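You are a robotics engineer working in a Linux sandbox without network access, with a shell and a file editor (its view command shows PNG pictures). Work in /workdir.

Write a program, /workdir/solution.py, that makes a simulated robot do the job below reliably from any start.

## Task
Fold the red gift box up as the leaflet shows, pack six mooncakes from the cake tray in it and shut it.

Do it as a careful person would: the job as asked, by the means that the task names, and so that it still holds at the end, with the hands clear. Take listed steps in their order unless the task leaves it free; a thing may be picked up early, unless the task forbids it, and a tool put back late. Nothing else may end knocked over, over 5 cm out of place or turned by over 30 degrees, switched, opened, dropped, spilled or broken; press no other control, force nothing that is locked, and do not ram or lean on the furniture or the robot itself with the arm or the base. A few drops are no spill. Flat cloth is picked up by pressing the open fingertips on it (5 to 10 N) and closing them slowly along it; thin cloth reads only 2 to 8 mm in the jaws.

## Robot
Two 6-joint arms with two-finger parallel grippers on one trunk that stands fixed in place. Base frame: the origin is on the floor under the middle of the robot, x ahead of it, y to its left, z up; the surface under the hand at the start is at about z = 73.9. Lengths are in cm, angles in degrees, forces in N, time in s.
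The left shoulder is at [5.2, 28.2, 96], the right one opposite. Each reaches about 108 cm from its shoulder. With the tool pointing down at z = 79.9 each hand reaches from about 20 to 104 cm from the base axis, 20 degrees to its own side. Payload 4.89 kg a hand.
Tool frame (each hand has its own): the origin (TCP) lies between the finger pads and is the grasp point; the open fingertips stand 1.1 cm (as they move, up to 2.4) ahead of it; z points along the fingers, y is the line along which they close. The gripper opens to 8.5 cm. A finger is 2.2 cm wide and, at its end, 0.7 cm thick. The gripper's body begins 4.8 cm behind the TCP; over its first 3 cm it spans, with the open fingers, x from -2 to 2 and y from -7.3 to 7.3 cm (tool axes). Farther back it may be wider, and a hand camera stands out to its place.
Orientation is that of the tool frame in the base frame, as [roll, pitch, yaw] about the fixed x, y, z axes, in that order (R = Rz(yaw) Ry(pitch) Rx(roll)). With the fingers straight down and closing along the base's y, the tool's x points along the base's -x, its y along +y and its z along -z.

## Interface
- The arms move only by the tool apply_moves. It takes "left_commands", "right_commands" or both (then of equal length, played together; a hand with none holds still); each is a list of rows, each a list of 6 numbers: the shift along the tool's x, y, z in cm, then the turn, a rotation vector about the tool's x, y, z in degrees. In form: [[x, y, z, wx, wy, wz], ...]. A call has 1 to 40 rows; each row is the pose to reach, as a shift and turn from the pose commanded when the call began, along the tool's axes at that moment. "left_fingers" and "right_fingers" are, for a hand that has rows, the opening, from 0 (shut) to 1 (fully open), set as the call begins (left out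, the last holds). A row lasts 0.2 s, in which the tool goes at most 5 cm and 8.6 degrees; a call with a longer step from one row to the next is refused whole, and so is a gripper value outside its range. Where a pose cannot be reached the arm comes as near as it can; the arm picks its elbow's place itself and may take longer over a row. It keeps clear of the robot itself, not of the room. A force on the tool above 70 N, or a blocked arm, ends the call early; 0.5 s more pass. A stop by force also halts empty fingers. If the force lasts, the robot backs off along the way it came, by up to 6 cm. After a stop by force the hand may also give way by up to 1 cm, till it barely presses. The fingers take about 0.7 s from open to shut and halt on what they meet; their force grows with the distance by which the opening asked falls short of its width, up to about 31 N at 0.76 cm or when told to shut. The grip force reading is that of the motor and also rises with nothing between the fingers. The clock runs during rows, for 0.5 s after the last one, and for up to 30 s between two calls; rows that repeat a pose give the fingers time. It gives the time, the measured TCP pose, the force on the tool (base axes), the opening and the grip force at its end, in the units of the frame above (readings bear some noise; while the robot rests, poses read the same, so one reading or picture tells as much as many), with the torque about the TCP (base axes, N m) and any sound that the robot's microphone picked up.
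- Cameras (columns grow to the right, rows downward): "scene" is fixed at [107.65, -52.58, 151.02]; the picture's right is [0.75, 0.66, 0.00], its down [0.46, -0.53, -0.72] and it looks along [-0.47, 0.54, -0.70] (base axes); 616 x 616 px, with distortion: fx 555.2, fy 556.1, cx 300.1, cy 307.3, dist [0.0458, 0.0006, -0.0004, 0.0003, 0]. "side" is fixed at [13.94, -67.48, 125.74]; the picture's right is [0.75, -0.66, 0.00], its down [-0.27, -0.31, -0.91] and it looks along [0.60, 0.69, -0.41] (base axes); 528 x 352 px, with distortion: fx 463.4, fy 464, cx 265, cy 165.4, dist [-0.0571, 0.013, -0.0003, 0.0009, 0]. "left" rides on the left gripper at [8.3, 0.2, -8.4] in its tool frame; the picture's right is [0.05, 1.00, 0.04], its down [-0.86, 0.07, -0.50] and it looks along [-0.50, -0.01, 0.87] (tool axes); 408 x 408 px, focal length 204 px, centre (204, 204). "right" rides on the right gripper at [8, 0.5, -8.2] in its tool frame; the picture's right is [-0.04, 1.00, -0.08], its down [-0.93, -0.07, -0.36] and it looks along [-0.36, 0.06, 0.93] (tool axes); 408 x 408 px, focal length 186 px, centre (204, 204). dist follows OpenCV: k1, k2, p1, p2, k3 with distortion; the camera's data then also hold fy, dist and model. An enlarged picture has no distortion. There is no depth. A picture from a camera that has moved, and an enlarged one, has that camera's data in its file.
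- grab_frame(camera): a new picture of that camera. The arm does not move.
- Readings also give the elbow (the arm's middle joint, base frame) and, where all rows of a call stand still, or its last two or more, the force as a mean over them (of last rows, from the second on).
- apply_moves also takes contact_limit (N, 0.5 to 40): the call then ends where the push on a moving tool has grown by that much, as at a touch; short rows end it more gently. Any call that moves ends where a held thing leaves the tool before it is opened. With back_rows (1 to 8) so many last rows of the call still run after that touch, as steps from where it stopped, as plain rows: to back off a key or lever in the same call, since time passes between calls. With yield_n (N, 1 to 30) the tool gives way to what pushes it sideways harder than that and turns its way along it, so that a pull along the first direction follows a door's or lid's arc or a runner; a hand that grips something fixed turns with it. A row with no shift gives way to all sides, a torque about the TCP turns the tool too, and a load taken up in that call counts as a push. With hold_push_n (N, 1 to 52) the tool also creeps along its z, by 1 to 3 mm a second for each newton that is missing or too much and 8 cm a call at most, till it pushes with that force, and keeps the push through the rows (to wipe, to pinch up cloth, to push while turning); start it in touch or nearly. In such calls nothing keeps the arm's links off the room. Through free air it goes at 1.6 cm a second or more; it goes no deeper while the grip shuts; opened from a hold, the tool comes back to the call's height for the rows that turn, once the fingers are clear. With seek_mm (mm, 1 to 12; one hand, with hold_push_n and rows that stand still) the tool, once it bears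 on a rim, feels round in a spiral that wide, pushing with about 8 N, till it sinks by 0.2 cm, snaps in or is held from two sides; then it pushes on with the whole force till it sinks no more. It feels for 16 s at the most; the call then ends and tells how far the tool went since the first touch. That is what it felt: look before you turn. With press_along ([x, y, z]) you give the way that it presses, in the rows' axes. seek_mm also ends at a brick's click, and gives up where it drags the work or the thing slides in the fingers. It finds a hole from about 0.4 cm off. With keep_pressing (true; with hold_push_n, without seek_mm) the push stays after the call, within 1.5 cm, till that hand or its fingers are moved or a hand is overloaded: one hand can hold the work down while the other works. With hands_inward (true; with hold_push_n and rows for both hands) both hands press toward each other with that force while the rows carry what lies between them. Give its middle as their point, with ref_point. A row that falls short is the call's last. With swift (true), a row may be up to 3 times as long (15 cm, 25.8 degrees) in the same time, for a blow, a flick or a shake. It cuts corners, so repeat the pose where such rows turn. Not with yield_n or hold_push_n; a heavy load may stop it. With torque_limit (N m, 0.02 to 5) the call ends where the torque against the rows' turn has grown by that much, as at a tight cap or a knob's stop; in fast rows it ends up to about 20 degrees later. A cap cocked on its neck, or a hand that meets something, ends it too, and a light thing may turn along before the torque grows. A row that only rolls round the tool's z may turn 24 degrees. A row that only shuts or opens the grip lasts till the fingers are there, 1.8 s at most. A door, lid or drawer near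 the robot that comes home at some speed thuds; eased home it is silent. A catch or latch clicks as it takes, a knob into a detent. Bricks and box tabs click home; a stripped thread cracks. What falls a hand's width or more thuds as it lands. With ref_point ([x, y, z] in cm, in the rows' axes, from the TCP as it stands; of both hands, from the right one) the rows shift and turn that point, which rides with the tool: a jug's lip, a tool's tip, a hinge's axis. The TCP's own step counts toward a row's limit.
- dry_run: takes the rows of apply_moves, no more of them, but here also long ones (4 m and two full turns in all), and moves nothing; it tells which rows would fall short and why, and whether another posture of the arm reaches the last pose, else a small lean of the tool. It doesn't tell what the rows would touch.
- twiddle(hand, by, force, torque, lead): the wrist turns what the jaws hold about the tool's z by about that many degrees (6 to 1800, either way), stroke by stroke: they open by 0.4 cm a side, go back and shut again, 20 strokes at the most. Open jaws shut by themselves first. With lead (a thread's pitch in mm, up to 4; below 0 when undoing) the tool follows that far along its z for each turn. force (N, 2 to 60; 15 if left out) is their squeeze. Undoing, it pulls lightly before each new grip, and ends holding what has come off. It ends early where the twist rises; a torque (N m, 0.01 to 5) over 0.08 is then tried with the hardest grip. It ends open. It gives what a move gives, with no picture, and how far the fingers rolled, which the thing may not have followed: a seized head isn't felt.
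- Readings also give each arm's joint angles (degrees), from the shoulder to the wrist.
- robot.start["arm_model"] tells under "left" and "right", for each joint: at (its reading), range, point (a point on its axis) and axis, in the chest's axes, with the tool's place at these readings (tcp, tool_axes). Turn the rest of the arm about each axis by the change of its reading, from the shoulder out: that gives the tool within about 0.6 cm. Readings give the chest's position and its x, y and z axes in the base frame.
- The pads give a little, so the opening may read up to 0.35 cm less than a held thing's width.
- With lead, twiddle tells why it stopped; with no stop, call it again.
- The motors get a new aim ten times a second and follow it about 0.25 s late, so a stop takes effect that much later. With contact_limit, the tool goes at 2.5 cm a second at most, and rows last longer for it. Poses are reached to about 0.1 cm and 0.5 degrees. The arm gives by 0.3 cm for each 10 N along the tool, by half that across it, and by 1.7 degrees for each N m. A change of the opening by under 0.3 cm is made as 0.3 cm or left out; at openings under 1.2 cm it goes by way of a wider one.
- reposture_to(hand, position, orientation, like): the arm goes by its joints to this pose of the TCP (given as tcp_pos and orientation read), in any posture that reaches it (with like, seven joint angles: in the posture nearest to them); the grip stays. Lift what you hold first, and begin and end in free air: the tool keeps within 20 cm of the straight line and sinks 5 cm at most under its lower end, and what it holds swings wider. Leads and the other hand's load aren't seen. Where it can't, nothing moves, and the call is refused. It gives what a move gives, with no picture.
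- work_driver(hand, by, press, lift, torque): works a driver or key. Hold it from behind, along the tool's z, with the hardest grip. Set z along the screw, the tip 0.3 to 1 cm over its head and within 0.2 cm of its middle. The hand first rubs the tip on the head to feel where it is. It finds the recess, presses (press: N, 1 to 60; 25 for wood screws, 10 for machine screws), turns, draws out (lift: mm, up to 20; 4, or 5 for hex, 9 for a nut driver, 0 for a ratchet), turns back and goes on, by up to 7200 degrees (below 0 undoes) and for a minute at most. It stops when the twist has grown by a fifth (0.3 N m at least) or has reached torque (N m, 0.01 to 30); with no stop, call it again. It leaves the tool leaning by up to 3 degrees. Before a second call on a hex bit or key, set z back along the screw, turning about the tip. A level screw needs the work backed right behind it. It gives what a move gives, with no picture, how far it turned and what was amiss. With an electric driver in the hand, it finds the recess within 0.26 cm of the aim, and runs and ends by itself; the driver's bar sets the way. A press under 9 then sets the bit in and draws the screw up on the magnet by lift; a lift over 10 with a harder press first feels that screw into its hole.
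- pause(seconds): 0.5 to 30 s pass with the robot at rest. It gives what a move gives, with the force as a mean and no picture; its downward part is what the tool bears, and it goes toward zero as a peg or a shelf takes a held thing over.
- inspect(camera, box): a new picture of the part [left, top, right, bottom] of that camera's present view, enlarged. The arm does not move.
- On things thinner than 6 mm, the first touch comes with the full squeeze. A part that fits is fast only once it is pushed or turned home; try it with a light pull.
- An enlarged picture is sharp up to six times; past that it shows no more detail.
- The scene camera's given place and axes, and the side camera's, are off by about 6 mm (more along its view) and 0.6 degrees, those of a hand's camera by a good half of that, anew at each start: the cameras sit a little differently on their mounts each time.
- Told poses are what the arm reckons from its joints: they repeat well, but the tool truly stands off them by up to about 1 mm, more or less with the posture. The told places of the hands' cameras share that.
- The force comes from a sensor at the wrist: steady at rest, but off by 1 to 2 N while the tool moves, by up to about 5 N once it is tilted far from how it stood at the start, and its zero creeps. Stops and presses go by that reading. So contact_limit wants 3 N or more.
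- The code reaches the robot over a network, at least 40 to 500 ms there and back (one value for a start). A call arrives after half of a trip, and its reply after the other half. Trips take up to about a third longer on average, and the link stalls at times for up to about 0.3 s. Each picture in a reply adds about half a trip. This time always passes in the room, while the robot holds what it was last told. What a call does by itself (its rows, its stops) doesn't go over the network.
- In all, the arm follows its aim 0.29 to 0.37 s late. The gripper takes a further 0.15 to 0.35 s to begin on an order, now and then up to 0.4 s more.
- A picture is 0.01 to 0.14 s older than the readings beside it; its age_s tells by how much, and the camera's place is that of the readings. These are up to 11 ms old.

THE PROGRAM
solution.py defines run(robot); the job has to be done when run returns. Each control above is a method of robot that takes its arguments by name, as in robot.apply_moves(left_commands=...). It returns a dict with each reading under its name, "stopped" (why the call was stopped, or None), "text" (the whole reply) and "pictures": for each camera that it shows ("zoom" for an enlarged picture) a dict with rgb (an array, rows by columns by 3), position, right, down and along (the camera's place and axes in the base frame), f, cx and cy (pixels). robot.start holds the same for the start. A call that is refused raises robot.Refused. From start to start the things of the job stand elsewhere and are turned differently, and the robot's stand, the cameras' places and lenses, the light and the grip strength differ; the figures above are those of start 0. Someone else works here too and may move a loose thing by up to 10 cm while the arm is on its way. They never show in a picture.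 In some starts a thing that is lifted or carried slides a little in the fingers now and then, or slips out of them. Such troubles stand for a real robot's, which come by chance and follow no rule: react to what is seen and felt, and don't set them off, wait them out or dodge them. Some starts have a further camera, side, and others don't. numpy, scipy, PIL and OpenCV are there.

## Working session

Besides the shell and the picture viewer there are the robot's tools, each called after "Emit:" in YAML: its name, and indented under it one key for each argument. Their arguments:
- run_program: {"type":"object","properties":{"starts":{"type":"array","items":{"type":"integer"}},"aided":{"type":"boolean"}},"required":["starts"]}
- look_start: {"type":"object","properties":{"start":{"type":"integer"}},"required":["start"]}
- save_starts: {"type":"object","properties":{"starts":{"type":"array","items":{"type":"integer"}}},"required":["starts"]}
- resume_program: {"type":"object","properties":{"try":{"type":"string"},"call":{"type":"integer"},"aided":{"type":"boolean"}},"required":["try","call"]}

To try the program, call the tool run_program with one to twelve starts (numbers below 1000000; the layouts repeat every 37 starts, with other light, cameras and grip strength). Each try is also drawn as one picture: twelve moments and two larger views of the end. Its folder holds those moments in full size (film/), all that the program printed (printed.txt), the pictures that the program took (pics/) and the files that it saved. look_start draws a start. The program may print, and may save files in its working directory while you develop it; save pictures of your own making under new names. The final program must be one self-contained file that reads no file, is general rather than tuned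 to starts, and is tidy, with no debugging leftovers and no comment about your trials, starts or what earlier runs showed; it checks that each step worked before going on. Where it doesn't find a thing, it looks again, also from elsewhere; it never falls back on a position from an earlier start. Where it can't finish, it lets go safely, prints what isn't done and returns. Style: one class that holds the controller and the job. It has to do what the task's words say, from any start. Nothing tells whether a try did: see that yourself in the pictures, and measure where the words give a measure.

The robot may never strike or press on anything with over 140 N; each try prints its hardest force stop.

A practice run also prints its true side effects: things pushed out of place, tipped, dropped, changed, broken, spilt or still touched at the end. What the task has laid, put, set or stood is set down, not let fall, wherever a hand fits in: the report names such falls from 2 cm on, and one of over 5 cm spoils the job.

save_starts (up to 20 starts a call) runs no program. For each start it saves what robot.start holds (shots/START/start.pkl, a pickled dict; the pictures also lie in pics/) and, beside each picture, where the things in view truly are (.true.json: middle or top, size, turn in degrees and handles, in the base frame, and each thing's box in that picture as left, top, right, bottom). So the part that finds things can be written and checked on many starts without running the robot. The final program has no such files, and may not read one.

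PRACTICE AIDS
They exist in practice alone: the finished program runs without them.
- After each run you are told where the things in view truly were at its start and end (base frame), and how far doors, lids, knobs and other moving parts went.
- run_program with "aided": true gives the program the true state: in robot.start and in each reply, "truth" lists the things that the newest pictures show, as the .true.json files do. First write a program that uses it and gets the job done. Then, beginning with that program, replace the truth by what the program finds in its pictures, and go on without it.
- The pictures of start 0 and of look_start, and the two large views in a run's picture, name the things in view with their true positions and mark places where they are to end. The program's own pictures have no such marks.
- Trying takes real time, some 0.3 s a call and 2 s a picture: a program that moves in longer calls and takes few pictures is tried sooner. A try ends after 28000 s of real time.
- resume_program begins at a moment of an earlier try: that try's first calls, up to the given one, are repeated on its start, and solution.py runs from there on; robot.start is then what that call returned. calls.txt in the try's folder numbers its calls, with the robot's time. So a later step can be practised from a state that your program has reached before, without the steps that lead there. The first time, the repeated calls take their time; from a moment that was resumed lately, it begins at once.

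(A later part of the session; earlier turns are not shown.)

```bash
cd /workdir && wc -l src/*.py && cat src/a_head.py src/b_arms.py
```

```text
  268 src/a_head.py
  195 src/b_arms.py
  229 src/c_eyes.py
  100 src/d_room.py
  168 src/e_plan.py
  188 src/f_fold.py
  172 src/g_pack.py
    4 src/z_run.py
 1324 total
"""Folds the red gift box as its leaflet shows, packs six mooncakes in it and shuts it.

Lengths are in cm, angles in degrees and forces in N. The box frame has its origin on the table
under the middle of the box's floor, with y toward the lid and z up.
"""
import contextlib
import itertools
import re
from collections import namedtuple

import cv2
import numpy as np
from scipy import ndimage, optimize
from scipy.spatial.distance import cdist
from scipy.spatial.transform import Rotation

X, Y, Z = np.eye(3)
HANDS = ("left", "right")
OTHER = {"left": "right", "right": "left"}
OUTWARD = {"left": 1, "right": -1}
CARD = 0.15  # thickness of the card
WALL = 5.2  # height of the box's walls
FRONT = 10.67  # from the front wall's crease to the inner wall's cut edge
LID = 13.77  # from the lid's hinge to the flap's
BRIM = 4.47  # depth of the wings and of the flap
TRAY = 0.4  # height of the tray's bottom over the table
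HOVER = 11  # height of a TCP that is clear of the box's walls
SLOTS = [np.array([x, y, CARD]) for x in (5.4, 0, -5.4) for y in (2.8, -2.6)]
CAKES = len(SLOTS)
COMPASS = np.array([[np.cos(angle), np.sin(angle), 0] for angle in np.arange(48) * np.pi / 24])

# The leaflet's pictures in turn: the creases of each, with the angles that they spring back to.
STAGES = [{"near side": 82, "far side": 82},
          {"near front ear": 92, "far front ear": 92, "near back ear": 92, "far back ear": 92},
          {"front wall": 42}, {"inner wall": 90}, {"near wing": 91, "far wing": 91, "flap": 86},
          {"back wall": 30}, {"lid": 90}]

# The creases that stay square once the inner wall's tabs have locked.
LOCKED = {"front wall", "wall top", "inner wall", "near front ear", "far front ear", "near side", "far side"}

# Orders in which the left and the right hand pass their start (0), their rest (1) and their goal (2).
ROUTES = ["02 02", "022 002", "002 022", "0112 0022", "0022 0112", "012 012", "0122 0112", "0112 0122"]

# A hand's share in a step: its opening, and poses in the box frame that it takes, from the first on.
Part = namedtuple("Part", "hand opening poses")


def mirrored(half):
    return half + [(-x, y) for x, y in reversed(half)]


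def cut_blank():
    """Panel name -> (parent, a point of its crease, its way out from the crease, flat outline)."""
    panels = {
        "floor": (None, (0, 0), (0, 1), mirrored([(9.6, -7.2), (9.6, 7.2)])),
        "front wall": ("floor", (0, -7.2), (0, -1), mirrored([(9.73, -7.2), (9.73, -12.4)])),
        "wall top": ("front wall", (0, -12.4), (0, -1), mirrored([(9.4, -12.4), (9.4, -12.9)])),
        "inner wall": ("wall top", (0, -12.9), (0, -1), mirrored(
            [(9.4, -12.9), (9.1, -17.87), (7, -17.87), (7, -18.08), (3.7, -18.08), (3.7, -17.87)])),
        "back wall": ("floor", (0, 7.2), (0, 1), mirrored([(9.73, 7.2), (9.73, 12.4)])),
        "lid": ("back wall", (0, 12.4), (0, 1), mirrored([(9.3, 12.4), (9.3, 26.17)])),
        "flap": ("lid", (0, 26.17), (0, 1), mirrored([(8.8, 26.17), (7.65, 30.64)])),
    }
    wing = [(9.3, 12.85), (10, 13), (10.8, 13.5), (11.4, 14.1), (13.77, 17.87), (13.77, 23.95), (9.3, 25.7)]
    for end, sx in (("near", -1), ("far", 1)):
        side = [(9.6, -6.95), (14.8, -6.95), (14.8, 6.95), (9.6, 6.95)]
        panels[f"{end} side"] = ("floor", (sx * 9.6, 0), (sx, 0), np.multiply(side, (sx, 1)))
        panels[f"{end} wing"] = ("lid", (sx * 9.3, 20.5), (sx, 0), np.multiply(wing, (sx, 1)))
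        for corner, sy, far in (("front", -1, 12.9), ("back", 1, 12.57)):
            ear = [(9.8, 6.95), (14.66, 6.95), (14.66, far - 2), (13.67, far), (9.8, far)]
            panels[f"{end} {corner} ear"] = (f"{end} side", (sx * 9.6, sy * 6.95), (0, sy), np.multiply(ear, (sx, sy)))
    return {name: (parent, np.append(hinge, CARD / 2), np.append(out, 0.0), np.insert(np.array(outline, float), 2, CARD / 2, 1))
            for name, (parent, hinge, out, outline) in panels.items()}


PANELS = cut_blank()


def cos(angle):
    return np.cos(np.radians(angle))


def sin(angle):
    return np.sin(np.radians(angle))


def unit(vectors):
    return vectors / (np.linalg.norm(vectors, axis=-1, keepdims=True) + 1e-9)


def turn(vector):
    """The matrix of a rotation vector."""
    return cv2.Rodrigues(np.radians(np.asarray(vector, float)))[0]


def pose(position, rotation=np.eye(3)):
    matrix = np.eye(4)
    matrix[:3, :3], matrix[:3, 3] = rotation, position
    return matrix


def carry(matrix, points):
    return np.asarray(points) @ matrix[:3, :3].T + matrix[:3, 3]


def attitude(yaw=0, lean=(0, 0)):
    """Fingers down, the camera toward -x at yaw 0, and the wrist leaning toward (x, y) by that much."""
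    return turn([-lean[1], lean[0], 0]) @ turn(yaw * Z) @ np.diag([-1.0, 1, -1])


def attitude_of(tcp):
    """(yaw, lean x, lean y) of a hand's pose."""
    back = -tcp[:3, 2]
    lean = unit(back[:2]) * np.degrees(np.arctan2(np.hypot(*back[:2]), back[2]))
    ahead = -turn([lean[1], -lean[0], 0]) @ tcp[:3, 0]
    return np.array([np.degrees(np.arctan2(ahead[1], ahead[0])), *lean])


def finger_length(opening):
    """How far the fingertips stand ahead of the TCP."""
    return np.interp(opening, [0, 2, 4, 6, 7.5, 8.5], [2.4, 2.38, 2.22, 1.9, 1.5, 1.1])


def fingertip(point, rotation, opening=0):
    """The TCP pose that puts the middle of the fingertips at a point."""
    return pose(point, rotation) @ pose(-finger_length(opening) * Z)


def gap(a, b):
    """Distance and angle between two poses."""
    trace = np.sum(a[:3, :3] * b[:3, :3])
    return np.linalg.norm(a[:3, 3] - b[:3, 3]), np.degrees(np.arccos(np.clip((trace - 1) / 2, -1, 1)))


def blend(a, b, share):
    """A pose between two others; the yaw never passes through 180 degrees, where the wrist ends."""
    yaw, *lean = attitude_of(a) * (1 - share) + attitude_of(b) * share
    return pose(a[:3, 3] * (1 - share) + b[:3, 3] * share, attitude(yaw, lean))


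def subdivide(paths, step, swing=7.5):
    """Cuts the hands' equally long paths into common rows, without their first poses."""
    rows = {hand: [] for hand in paths}
    for legs in zip(*(zip(path, path[1:]) for path in paths.values())):
        size = max(max(gap(a, b)[0] / step, np.linalg.norm(attitude_of(a) - attitude_of(b)) / swing) for a, b in legs)
        count = max(1, int(np.ceil(size - 1e-6)))
        for hand, (a, b) in zip(paths, legs):
            rows[hand] += [blend(a, b, (k + 1) / count) for k in range(count)]
    return rows


def fold(angles):
    """Panel name -> the motion that takes it from the flat blank to its place in the box frame."""
    frames = {None: np.eye(4)}
    for name, (parent, hinge, out, _) in PANELS.items():
        rotation = turn(angles[name] * np.array([out[1], -out[0], 0]))
        frames[name] = frames[parent] @ pose(hinge - rotation @ hinge, rotation)
    return frames


def rim_points(outline, spacing):
    """Points along a polygon's sides, and the sides' directions there."""
    points, ways = [], []
    for a, b in zip(outline, np.roll(outline, -1, 0)):
        count = int(np.linalg.norm(b - a) / spacing + 0.3)
        points += [a + (b - a) * (k + 0.5) / count for k in range(count)]
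        ways += [unit(b - a)] * count
    return np.array(points), np.array(ways)


RIMS = {name: rim_points(panel[3], 0.7) for name, panel in PANELS.items()}


def sample(image, pixels, outside=np.nan):
    """An image's values at (column, row) places."""
    return ndimage.map_coordinates(image, [pixels[..., 1], pixels[..., 0]], output=float, order=1, cval=outside)


def shade(image, hull, value=1):
    """Fills a polygon that is given in fractions of pixels."""
    cv2.fillPoly(image, [np.round(np.clip(hull, -4000, 4000) * 16).astype(np.int32)], value, shift=4)


def pressing(spot, yaw, lean):
    """The shut hand just touching the card at a spot."""
    rotation = attitude(yaw, lean)
    return fingertip([*spot, CARD + np.abs(rotation[2, :2]) @ [0.85, 0.3]], rotation)


def on_side(sx, y, lean, height=2.6):
    """The hand astride a side wall that sags outward, and then holding it upright; it leans along the wall."""
    return [fingertip([sx * x, y, height], attitude(-90 * np.sign(y), (0, lean))) for x in (10.1, 9.6)]


def on_front(lean, height=2.4):
    """The hand astride the front wall, leaning along it."""
    return fingertip([0, -6.95, height], attitude(0, (lean, 0)))


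def hooking(name, out, up):
    """The upright hand with its narrow face so far out from a crease that lies on the table."""
    _, hinge, way, _ = PANELS[name]
    return fingertip(hinge * [1, 1, 0] + way * (out + 1.1) + Z * up, attitude(-90 * way[1]))


def overbending(name, depth, angle):
    """The hand on the back of a panel, pressing it over to an angle."""
    radius = depth - np.interp(angle, [90, 130], [1.4, 0.7])
    return hooking(name, radius * cos(angle) + 0.08 * sin(angle), radius * sin(angle) + 0.08 * (1 - cos(angle)))


def at_ear(name, inward, outward, lean):
    """The hand near an ear's crease, so far in from the side wall and out along it."""
    _, hinge, way, _ = PANELS[name]
    point = [hinge[0] - np.sign(hinge[0]) * inward, hinge[1] + way[1] * outward, 1.6]
    return fingertip(point, attitude(-90 * way[1], (0, lean)))


def rolling(y, z, lean, tilt, aside):
    """The hand with its jaws across the front wall and tilted out from it, with their middle so far aside of a point."""
    return fingertip([0, y, z + abs(sin(lean))], attitude(0, (lean, -tilt))) @ pose(aside * Y)


def clamping():
    """The hand astride the near half of the double front wall, leaning away from its far half."""
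    return pose(-4 * X) @ rolling(-7.3, 0.8, -24, 0, 0.4)


def on_ridge(height):
    """The shut hand over the far end of the double front wall."""
    return fingertip([8, -6.85, height], attitude(-90, (0, 15)))


def on_flap(angle):
    """The hand that pinches the flap while the back wall and the lid stand at an angle."""
    tilt = min(0.9 * angle - 25, 8)
    point = [0, 7.2 + (WALL + LID) * cos(angle) - 2 * sin(tilt), (WALL + LID) * sin(angle) + 2 * cos(tilt)]
    return fingertip(point, attitude(0, (0, -tilt)))


def poking(hand, y, z, beyond=0):
    """The shut hand leaning to its own side, with the leading edge of its tips at a point or beyond it."""
    side = OUTWARD[hand]
    return fingertip([0, y, z], attitude(-90 * side, (0, 35 * side))) @ pose([1.1, 0, beyond])


def under_lid(angle, radius=WALL + LID + 0.08):
    """The left hand under the lid's end while the back wall and the lid stand at an angle."""
    return poking("left", 7.2 + radius * cos(angle), radius * sin(angle), np.interp(angle, [0, 30, 60], [0, 0.2, 1.5]))


def on_lid(angle, radius=None):
    """The left hand on the lid while that leans by an angle from the upright back wall."""
    radius = radius or np.interp(angle, [0, 45, 70, 90], [4.5, 6.5, 9, 10])
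    short = 2.2 * np.tan(np.radians(max(0, angle - 55)))
    return poking("left", 7.2 - radius * sin(angle), WALL + CARD + radius * cos(angle), -short)


def tucking(lid, flap, radius=3):
    """The right hand on the flap while the lid leans by an angle and the flap stands out from plumb by another."""
    return poking("right", 7.12 - LID * sin(lid) - radius * sin(flap), WALL + LID * cos(lid) - radius * cos(flap))


def on_cake(foot, yaw, lean):
    """The hand round the cake that stands on a point, with level jaws and leaning toward its camera."""
    return fingertip(foot + 0.95 * Z, attitude(yaw, (-lean * cos(yaw), -lean * sin(yaw))), 4.4)


class BoxPacker:
    """The controller of both arms, their eyes and the job."""

    def __init__(self, robot):
        self.robot = robot
        self.reading = robot.start
        self.aim = {hand: self.measured(hand) for hand in HANDS}
        self.jaws = {hand: min(self.width(hand), 8.5) for hand in HANDS}
        self.lens = {hand: np.linalg.inv(self.aim[hand]) @ self.camera_pose(robot.start["pictures"][hand]) for hand in HANDS}
        self.mount_error = {camera: np.zeros(6) for camera in robot.start["pictures"]}
        self.overviews = {camera: self.view(camera, picture) for camera, picture in robot.start["pictures"].items()}
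        self.warm_level = {}  # camera -> warmth that parts wood, card and cakes from floor, tray and leaflet
        self.card_red = {}  # camera -> redness of the table and of the card
        self.table = 74.0
        self.place = None  # x, y and yaw of the box
        self.angles = dict.fromkeys(PANELS, 0.0)
        self.bent = set()  # panels whose creases have been worked on
        self.table_edge = None  # inward normal and offset of the edge next to the robot
        self.room = np.zeros(3), np.full((1, 1, 1), 99.0)  # a grid's corner and its distances from things
        self.stages = [dict(stage) for stage in STAGES]  # what is still to be folded
        self.ways = {}  # step -> the ways to do it
        self.cakes = []  # x, y and height of the foot of those that are still to be packed
        self.slots = list(SLOTS)  # places in the box that are still empty
        self.tray = None  # x and y where the cakes were last seen
        self.clicks = 0  # how many the microphone has picked up
        self.cake_size = np.array([4.6, 2.6])  # diameter and height, until they are measured

    # ---------------------------------------------------------------- readings and motion

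    def measured(self, hand):
        rotation = Rotation.from_euler("xyz", self.reading[hand + "_orientation"], degrees=True)
        return pose(self.reading[hand + "_tcp_pos"], rotation.as_matrix())

    def force(self, hand):
        return np.array(self.reading.get(hand + "_mean force", self.reading[hand + "_wrist_force"]))

    def width(self, hand):
        return self.reading[hand + "_gripper_width"]

    def squeeze(self, hand):
        return self.reading[hand + "_finger_force"]

    def grips(self, hand):
        return self.squeeze(hand) > 0.25

    def move(self, paths=None, jaws=None, step=4.5, dwell=0, touch=None, loaded=False):
        """Takes hands through lists of poses, together, and tells whether they got to the end.

        A push that grows by `touch` ends the move; so does losing the load of a `loaded` hand.
        """
        jaws = dict(jaws or {})
        paths = {hand: [self.aim[hand]] for hand in jaws} | (paths or {})
        count = max(map(len, paths.values())) + dwell
        rows = subdivide({hand: [self.aim[hand], *path] + [path[-1]] * (count - len(path))
                          for hand, path in paths.items()}, step)
        self.jaws.update(jaws)
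        done, total = 0, len(next(iter(rows.values())))
        while done < total:
            order = {"contact_limit": touch} if touch else {}
            order |= {hand + "_fingers": float(np.clip(jaws.pop(hand) / 8.5, 0, 1)) for hand in list(jaws)}
            for hand in rows:
                steps = np.linalg.inv(self.aim[hand]) @ np.array(rows[hand][done:done + 40])
                turns = Rotation.from_matrix(steps[:, :3, :3]).as_rotvec(degrees=True)
                order[hand + "_commands"] = np.hstack([steps[:, :3, 3], turns]).tolist()
            self.reading = self.robot.apply_moves(**order)
            self.clicks += self.reading["text"].count("click")
            why = self.reading["stopped"]
            for hand in rows:
                self.aim[hand] = self.measured(hand) if why else rows[hand][done:done + 40][-1]
            if not why:
                done += 40
            elif "left the tool" in why and (not loaded or all(map(self.grips, rows))):
                row = re.search(r"row (\d+)", why)
                done += max(1, int(row[1]) - 2) if row else 1
                rows_left = subdivide({hand: [self.aim[hand], *rows[hand][min(done, total - 1):]] for hand in rows}, step)
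                rows, done, total = rows_left, 0, len(next(iter(rows_left.values())))
            elif touch or loaded:
                return False
            else:
                raise RuntimeError(why)
        return True

    # ---------------------------------------------------------------- reach and clearance

    def hand_spheres(self, hand, opening):
        """Spheres (x, y, z, radius) in the tool frame that cover a hand and its camera, fingers first."""
        pad, tip = opening / 2, finger_length(opening)
        finger = [(x, pad + y, tip - z, r) for y, z, r in ((0.4, 0.5, 0.55), (0.55, 1.7, 0.65), (0.7, 3.1, 0.8))
                  for x in (-0.55, 0.55)]
        finger += [(x, pad + 0.75, tip - 4.6, 0.95) for x in (-1.1, 1.1)]
        finger += [(0, pad + 2.4, tip - 5.3, 0.9), (0, 4.1 + 0.58 * pad, -4.6 - 0.42 * pad, 1.1),
                   (0, 5.5 + 0.15 * pad, -6.3 - 0.56 * pad, 1.2), (0, 1 + pad / 2, -5.2, 2.1), (0, 1.6, -8.4, 3.1)]
        spheres = [(x, side * y, z, r) for x, y, z, r in finger for side in (-1, 1)]
        spheres += [(0, 0, -11.7, 4.2), (0, 0, -15.7, 4.4), (0, 0, -20, 4.6), (0, 0, -24.2, 5), (0, 0, -27.5, 4.5)]
        spheres += [(-4.5, 0, -12, 2.7), (5.5, 0, -10.5, 1.5), (*carry(self.lens[hand], -1.6 * Z), 2.7)]
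        return np.array(spheres)

    def posture(self, hand, tcps, opening):
        """For each TCP pose, the centres of the spheres that cover arm and hand; their radii; the reach to spare."""
        tcps = np.reshape(tcps, (-1, 4, 4))
        side = OUTWARD[hand]
        shoulder = np.array([6, side * 42, 96.0])
        wrist = tcps[:, :3, 3] - 24.2 * tcps[:, :3, 2]
        dx, dy = (wrist - shoulder)[:, :2].T
        heading = np.arctan2(dy, dx) + side * np.arcsin(np.minimum(1, 13.4 / np.hypot(dx, dy)))
        across = np.stack([-np.sin(heading), np.cos(heading), 0 * heading], 1)
        link = unit(np.cross(tcps[:, :3, 2], across))
        knee = wrist - 10 * link
        forearm_end = knee + side * 13.4 * across
        span = np.linalg.norm(forearm_end - shoulder, axis=1)
        way = unit(forearm_end - shoulder)
        along = np.minimum(42.5, (span ** 2 + 42.5 ** 2 - 39.2 ** 2) / (2 * span))[:, None]
        elbow = shoulder + along * way + np.sqrt(42.5 ** 2 - along ** 2) * np.cross(way, across)
        roll = np.degrees(np.arccos(np.clip(-np.sum(tcps[:, :3, 0] * link, 1), -1, 1)))
        arm = [wrist - 5 * link, knee, knee - 3 * link] + [knee + side * d * across for d in (6, 11, 15)]
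        arm += [*np.linspace(forearm_end, elbow, 7)[1:], *np.linspace(elbow, shoulder, 7)[:5] - side * 12 * across]
        own = self.hand_spheres(hand, opening)
        centres = np.einsum("nij,kj->nki", tcps[:, :3, :3], own[:, :3]) + tcps[:, None, :3, 3]
        return (np.concatenate([centres, np.stack(arm, 1)], 1), np.append(own[:, 3], np.repeat([4.8, 6, 4.8, 7], [4, 2, 5, 6])),
                np.minimum(80.7 - span, (168 - roll) / 4))

    def box_points(self, angles):
        """Points in the box frame on the rims of the panels."""
        frames = fold(angles)
        return np.vstack([carry(frames[name], rim) for name, (rim, _) in RIMS.items()])

    def clearance(self, parts, frames=np.eye(4), obstacles=None, charted=True):
        """For each frame and pose, the least room to the arms' reach, to things about and to each other.

        Where several frames are given they are the box's, and the arms are kept off its walls too.
        """
        shape = *np.shape(frames)[:-2], max(len(part.poses) for part in parts)
        bodies, room = [], np.inf
        for hand, opening, poses in parts:
            centres, radii, spare = self.posture(hand, frames[..., None, :, :] @ np.array(poses), opening)
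            if charted:
                spare = np.minimum(spare, np.min(self.elbow_room(centres) - radii, 1))
            if obstacles is not None:
                spare = np.minimum(spare, [np.min(cdist(body, obstacles).min(1) - radii) for body in centres])
            if frames.ndim == 3:
                boxes = np.repeat(frames, len(poses), 0)
                arm = (centres[:, radii > 4] - boxes[:, None, :3, 3]) @ boxes[:, :3, :3]
                apart = np.linalg.norm(arm - np.clip(arm, [-10, -7.2, 0], [10, 26.2, WALL]), axis=-1)
                spare = np.minimum(spare, np.min(apart - radii[radii > 4], 1))
            staying = np.minimum(np.arange(shape[-1]), len(poses) - 1)
            room = np.minimum(room, spare.reshape(*shape[:-1], len(poses))[..., staying])
            bodies.append((centres.reshape(*shape[:-1], len(poses), len(radii), 3)[..., staying, :, :], radii))
        for (one, one_radii), (other, other_radii) in itertools.combinations(bodies, 2):
            for index in zip(*np.nonzero(np.broadcast_to(room.min(-1, keepdims=True) > -3, shape))):
                room[index] = min(room[index], np.min(cdist(one[index], other[index]) - one_radii[:, None] - other_radii))
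        return room

    def lifted(self, tcp, height=HOVER):
        return pose(Z * max(0, self.table + height - tcp[2, 3])) @ tcp

    def beside_box(self, hand, back=9, aside=16):
        """A point so far from the box toward the robot and toward the hand's own side."""
        return self.place[:2] + [-back, OUTWARD[hand] * aside]

    def lookout(self, hand, point, yaw=0, height=26):
        """An upright pose over a point, or as near to that as the hand reaches."""
        shoulder = np.array([6, 42 * OUTWARD[hand]])
        way = point[:2] - shoulder
        return pose([*(shoulder + way * min(1, 85 / np.linalg.norm(way))), self.table + height], attitude(yaw))

    def travel(self, goals, jaws=None):
        """Takes the hands to their goals through free air; a hand without a goal goes to its rest."""
        rests = {hand: self.lookout(hand, self.beside_box(hand, 20, 30), height=18) for hand in HANDS}
        goals, jaws = rests | goals, jaws or {}
        box = carry(self.box_frame(), self.box_points(self.angles))
        best, least = None, -0.6
        for height, route in itertools.product((HOVER, 19, 27), ROUTES):
            paths = {}
            for hand, order in zip(HANDS, route.split()):
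                stops = self.aim[hand], rests[hand], goals[hand]
                paths[hand] = [stops[0], *(self.lifted(stops[int(k)], height) for k in order), stops[2]]
            rows = subdivide(paths, 2)
            room = self.clearance([Part(hand, jaws.get(hand, self.jaws[hand]), rows[hand]) for hand in HANDS], obstacles=box)
            spare = room.min() - min(1, room[0], room[-1])
            if spare > least:
                best, least = paths, spare
            if spare > -0.2:
                break
        if best is None:
            raise RuntimeError("the hands have no free way")
        self.move({hand: path[1:] for hand, path in best.items()}, jaws, dwell=1)
        self.aim = {hand: self.measured(hand) for hand in HANDS}  # a stop under load leaves the aim uncertain

    def withdraw(self):
        """Lifts both hands straight up, clear of the walls."""
        self.move({hand: [self.lifted(self.aim[hand])] for hand in HANDS})

    def work(self, paths=None, jaws=None, **options):
        """A move with poses in the box frame."""
        return self.move({hand: list(self.box_frame() @ np.array(path)) for hand, path in (paths or {}).items()}, jaws, **options)
```

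```bash
cd /workdir && cat src/e_plan.py
```

```text
    def survey(self):
        """Finds the box, the table's height, the errors of the cameras' mounts and what stands about."""
        for _ in range(3):
            views = list(self.overviews.values())
            self.place = self.search_box(views)
            self.learn_colours(views, self.place)
            self.place = self.fit_box(views, self.place, calibrate=True)[0]
            self.feel_table()
            views = self.look_round(13)
            self.overviews = {view["camera"]: view for view in views}
            self.learn_colours(views, self.place)
            place, _, errors, counts = self.fit_box(views, self.place, calibrate=True)
            if len(counts) == len(views) and np.all(counts[:, 0] >= 0.65 * counts[:, 1]):
                self.place, self.mount_error = place, errors
                return self.chart_table(views)
        raise RuntimeError("the flat box is not to be found")

    def look_round(self, lowest):
        """Views of the table from three poses of each hand and from afar."""
        views = []
        for yaw, height in ((0, lowest), (55, 26), (-55, 26)):
            self.travel({hand: self.lookout(hand, self.beside_box(hand), yaw, height) for hand in HANDS})
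            views += [self.snap(hand) for hand in HANDS]
        return [*views, self.snap("scene")]

    def feel_table(self):
        """Takes the table's height from a touch on the box's floor."""
        above = self.box_frame() @ fingertip(2.5 * Z, attitude(-self.place[2]))
        hand = max(HANDS, key=lambda hand: self.posture(hand, above, 0)[2][0])
        self.travel({hand: above, OTHER[hand]: self.lookout(OTHER[hand], self.beside_box(OTHER[hand], 12, 30))}, dict.fromkeys(HANDS, 0))
        if self.move({hand: [pose(-5 * Z) @ above]}, step=0.25, touch=4):
            raise RuntimeError("there is no table under the box")
        self.move({hand: [pose(-0.3 * Z) @ self.aim[hand]]}, dwell=2)
        self.table = carry(self.measured(hand), finger_length(0) * Z)[2] - CARD
        self.withdraw()

    # ---------------------------------------------------------------- choosing how and where to work

    def holds(self, worker, spots, standing):
        """Ways for the other hand to press the card down, clear of the worker and of the standing panels."""
        hand = OTHER[worker.hand]
        own, others = self.hand_spheres(hand, 0), self.hand_spheres(worker.hand, worker.opening)
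        walls = self.box_points(standing)
        walls = np.insert(walls[walls[:, 2] > 1], 3, 0, 1)
        things = np.vstack([walls, *(np.c_[carry(tcp, others[:, :3]), others[:, 3]] for tcp in worker.poses)])
        for back, aside in ((0, 15), (0, 35), (15, 30), (0, 45), (25, 30), (15, 45), (34, 34), (25, 45), (42, 15)):
            options = [pressing(spot, -OUTWARD[hand] * yaw, (-back, OUTWARD[hand] * aside))
                       for yaw in sorted(range(-105, 136, 15), key=abs) for spot in spots]
            rooms = [min(np.min(cdist(centres, things[:, :3]) - things[:, 3] - own[:, 3:]),
                         np.min((centres[:, 2] - own[:, 3])[own[:, 3] > 1]) - 0.7, 1.2)
                     for centres in (carry(tcp, own[:, :3]) for tcp in options)]
            if max(rooms) > 0.4:
                yield worker, Part(hand, 0, [options[np.argmax(rooms)]])

    def list_ways(self, name):
        """The ways to do a step, the most favoured first, each as the working and the helping hand's part."""
        _, hinge, way, _ = PANELS[name]
        stage = next(index for index, stage in enumerate(STAGES) if name in stage)
        standing = dict.fromkeys(PANELS, 0) | {crease: angle for past in STAGES[:stage + 1] for crease, angle in past.items()}
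        standing |= dict.fromkeys(("front wall", "wall top"), standing["inner wall"])
        if name == "lid":
            return [(Part("left", 0, [under_lid(15, 23), under_lid(60), on_lid(0), on_lid(50), on_lid(62), on_lid(77)]),
                     Part("right", 0, [poking("right", -9, 3.8)] * 4 + [tucking(62, 90), tucking(77, 0)]))]
        if name == "back wall":
            worker = Part("left", 5, [on_flap(0) @ pose(-4 * Z), on_flap(30), on_flap(60), on_flap(95)])
            return [(worker, Part("right", 3, [on_front(lean)])) for lean in (-13, -22)]
        if name == "inner wall":
            sagging, upright = on_side(1, 3, 20)
            points = (-19, 5.5, 35), (-7.2, 8.5, 35), (-4.7, 0.6, 0)
            return [(Part("right", 4.2, [*(rolling(y, z, lean, tilt, -2.1) for y, z, tilt in points), clamping()]),
                     Part("left", 3.4, [sagging, upright, upright, on_ridge(WALL)])) for lean in (0, -15)]
        if name.endswith("ear"):
            hand = "left" if way[1] > 0 else "right"
            return [(Part(hand, 0, [at_ear(name, *point, way[1] * lean) for point in ((-5.6, 2.6), (0.5, -2.6))]),
                     Part(OTHER[hand], 3.4, on_side(np.sign(hinge[0]), -3 * way[1], -way[1] * away)))
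                    for lean, away in ((10, 22), (30, 15), (0, 38))]
        if name == "front wall":
            poses, spots = [hooking(name, FRONT + 0.6, 0), hooking(name, 0, 9)], [(0, 2), (0, 5), (0, 12)]
        else:
            depth = WALL if name.endswith("side") else BRIM
            poses = [hooking(name, depth + 0.6, 0), overbending(name, depth, 90), overbending(name, depth, 170)]
            spots = [(hinge - way * back)[:2] for back in ((9.2, 11.5, 7) if name == "flap" else (13.3, 15.6, 11.5, 10))]
        hands = HANDS[::-1] if name == "front wall" else HANDS
        return [hold for hand in hands for hold in self.holds(Part(hand, 0, poses), spots, standing)]

    def rate(self, ways, places):
        """For each place of the box, the index of the best of the ways and the room that it leaves, up to 2 cm."""
        frames = self.box_frame(places)
        choice, best = np.zeros(len(places), int), np.full(len(places), -9.0)
        for index, parts in enumerate(ways):
            open_ = np.flatnonzero(best < 0.7)
            if len(open_) == 0:
                break
            room = np.minimum(2, self.clearance(parts, frames[open_]).min(1))
            for part in parts:
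                tip = carry(part.poses[0], finger_length(0) * Z)
                inland = self.inland(frames[open_] @ np.append(tip, 1))
                if tip[2] < 1:  # a pressing tip needs the table under it; a hooking one must not meet the table's edge
                    room = np.minimum(room, inland - 1.5 if tip[2] > 0.1 else np.abs(inland + 1.7) - 1.7)
            better = room > best[open_] + 0.1
            choice[open_[better]], best[open_[better]] = index, room[better]
        return choice, best

    def rate_step(self, name, places):
        if name not in self.ways:
            self.ways[name] = self.list_ways(name)
        choice, room = self.rate(self.ways[name], places)
        for slot in self.slots[:3] if name == "lid" else ():
            ways = [[Part("right", 5, [on_cake(slot, 45, lean)])] for lean in (0, 12)]
            room = np.minimum(room, self.rate(ways, places)[1])
        return choice, room

    def under_tray(self):
        """Whether the tray touches the card or rests on it."""
        rim = carry(self.box_frame(), self.box_points(self.angles))
        return np.any((self.elbow_room(rim) < 0.4) & (np.linalg.norm(rim[:, :2] - self.tray, axis=1) < 17))

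    def handles(self):
        """The ways for one hand to take the box along: by a wall if one stands, else by pressing on the floor."""
        sides = [sx for end, sx in (("near", -1), ("far", 1)) if self.angles[end + " side"] > 70]
        hands = ["left"] if self.under_tray() else HANDS
        if sides:
            return [[Part(hand, 2.8, on_side(sx, 0.1 * OUTWARD[hand], lean * OUTWARD[hand], 3.2))]
                    for lean in (0, 25, 40) for sx in sides for hand in hands]
        return [[Part(hand, 0, [pressing((0, y), 0, (-back, aside * OUTWARD[hand]))])]
                for y, back, aside in ((2, 0, 0), (2, 20, 0), (8, 20, 20)) for hand in hands]

    def better_place(self, stages):
        """A place within one slide from which most of the coming steps can be done, and the way to slide there."""
        handles = self.handles()
        turns = np.arange(-90, 61, 10) if handles[0][0].opening else [0]
        places = self.place + np.array(list(itertools.product(np.arange(-21, 22, 1.5), np.arange(-30, 31, 3), turns)))
        places = places[(self.inland(places) > 8) & (np.abs(places[:, 2]) < 65)]
        rim = self.box_points(self.angles)[::3]
        leeway = np.minimum(self.elbow_room(carry(self.box_frame(), rim)) - 0.4, 1)
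        for share in (1, 0.5, 0.25, 0.75):
            frames = self.box_frame(self.place + share * (places - self.place))
            points = np.vstack([PANELS["floor"][3], rim]) @ frames[:, :3, :3].transpose(0, 2, 1) + frames[:, None, :3, 3]
            clear = np.all(self.elbow_room(points[:, 4:]) > (1 if share == 1 else leeway), 1)
            places = places[clear & np.all(self.inland(points[:, :4]) > (0.5 if share == 1 else -3), 1)]
        usable = [way for way in handles if self.rate([way], [self.place])[1][0] > 0]
        choice, room = self.rate(usable, places)
        merit = np.where(room > 0, -np.linalg.norm((places - self.place) * [1, 1, 0.3], axis=1) / 25, -np.inf)
        alive = np.flatnonzero(room > 0)
        for stage in stages:
            if len(alive):
                rooms = np.array([self.rate_step(name, places[alive])[1] for name in stage])
                merit[alive] += np.sum((rooms > 0.3) * (5 + np.minimum(rooms, 0.8)), 0)
                alive = alive[rooms.min(0) > 0.3]
        if not np.any(merit > 0):
            return None
        return places[merit.argmax()], usable[choice[merit.argmax()]][0]

    def choose(self, stages):
        """The next step and the way to do it; the box is slid first if none can be done where it lies."""
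        for slides in itertools.count():
            ratings = {name: self.rate_step(name, [self.place]) for name in stages[0]}
            name = max(ratings, key=lambda name: min(ratings[name][1][0], 0))
            (index,), (room,) = ratings[name]
            safe = np.min(self.inland(carry(self.box_frame(), PANELS["floor"][3]))) > -1.5 and not self.under_tray()
            move = self.better_place(stages) if slides < (6 if room < 0 else 0 if safe else 3) else None
            if move:
                self.slide(*move)
            elif room > -1:
                return name, self.ways[name][index]
            else:
                raise RuntimeError("there is no room to work on the " + name)
```

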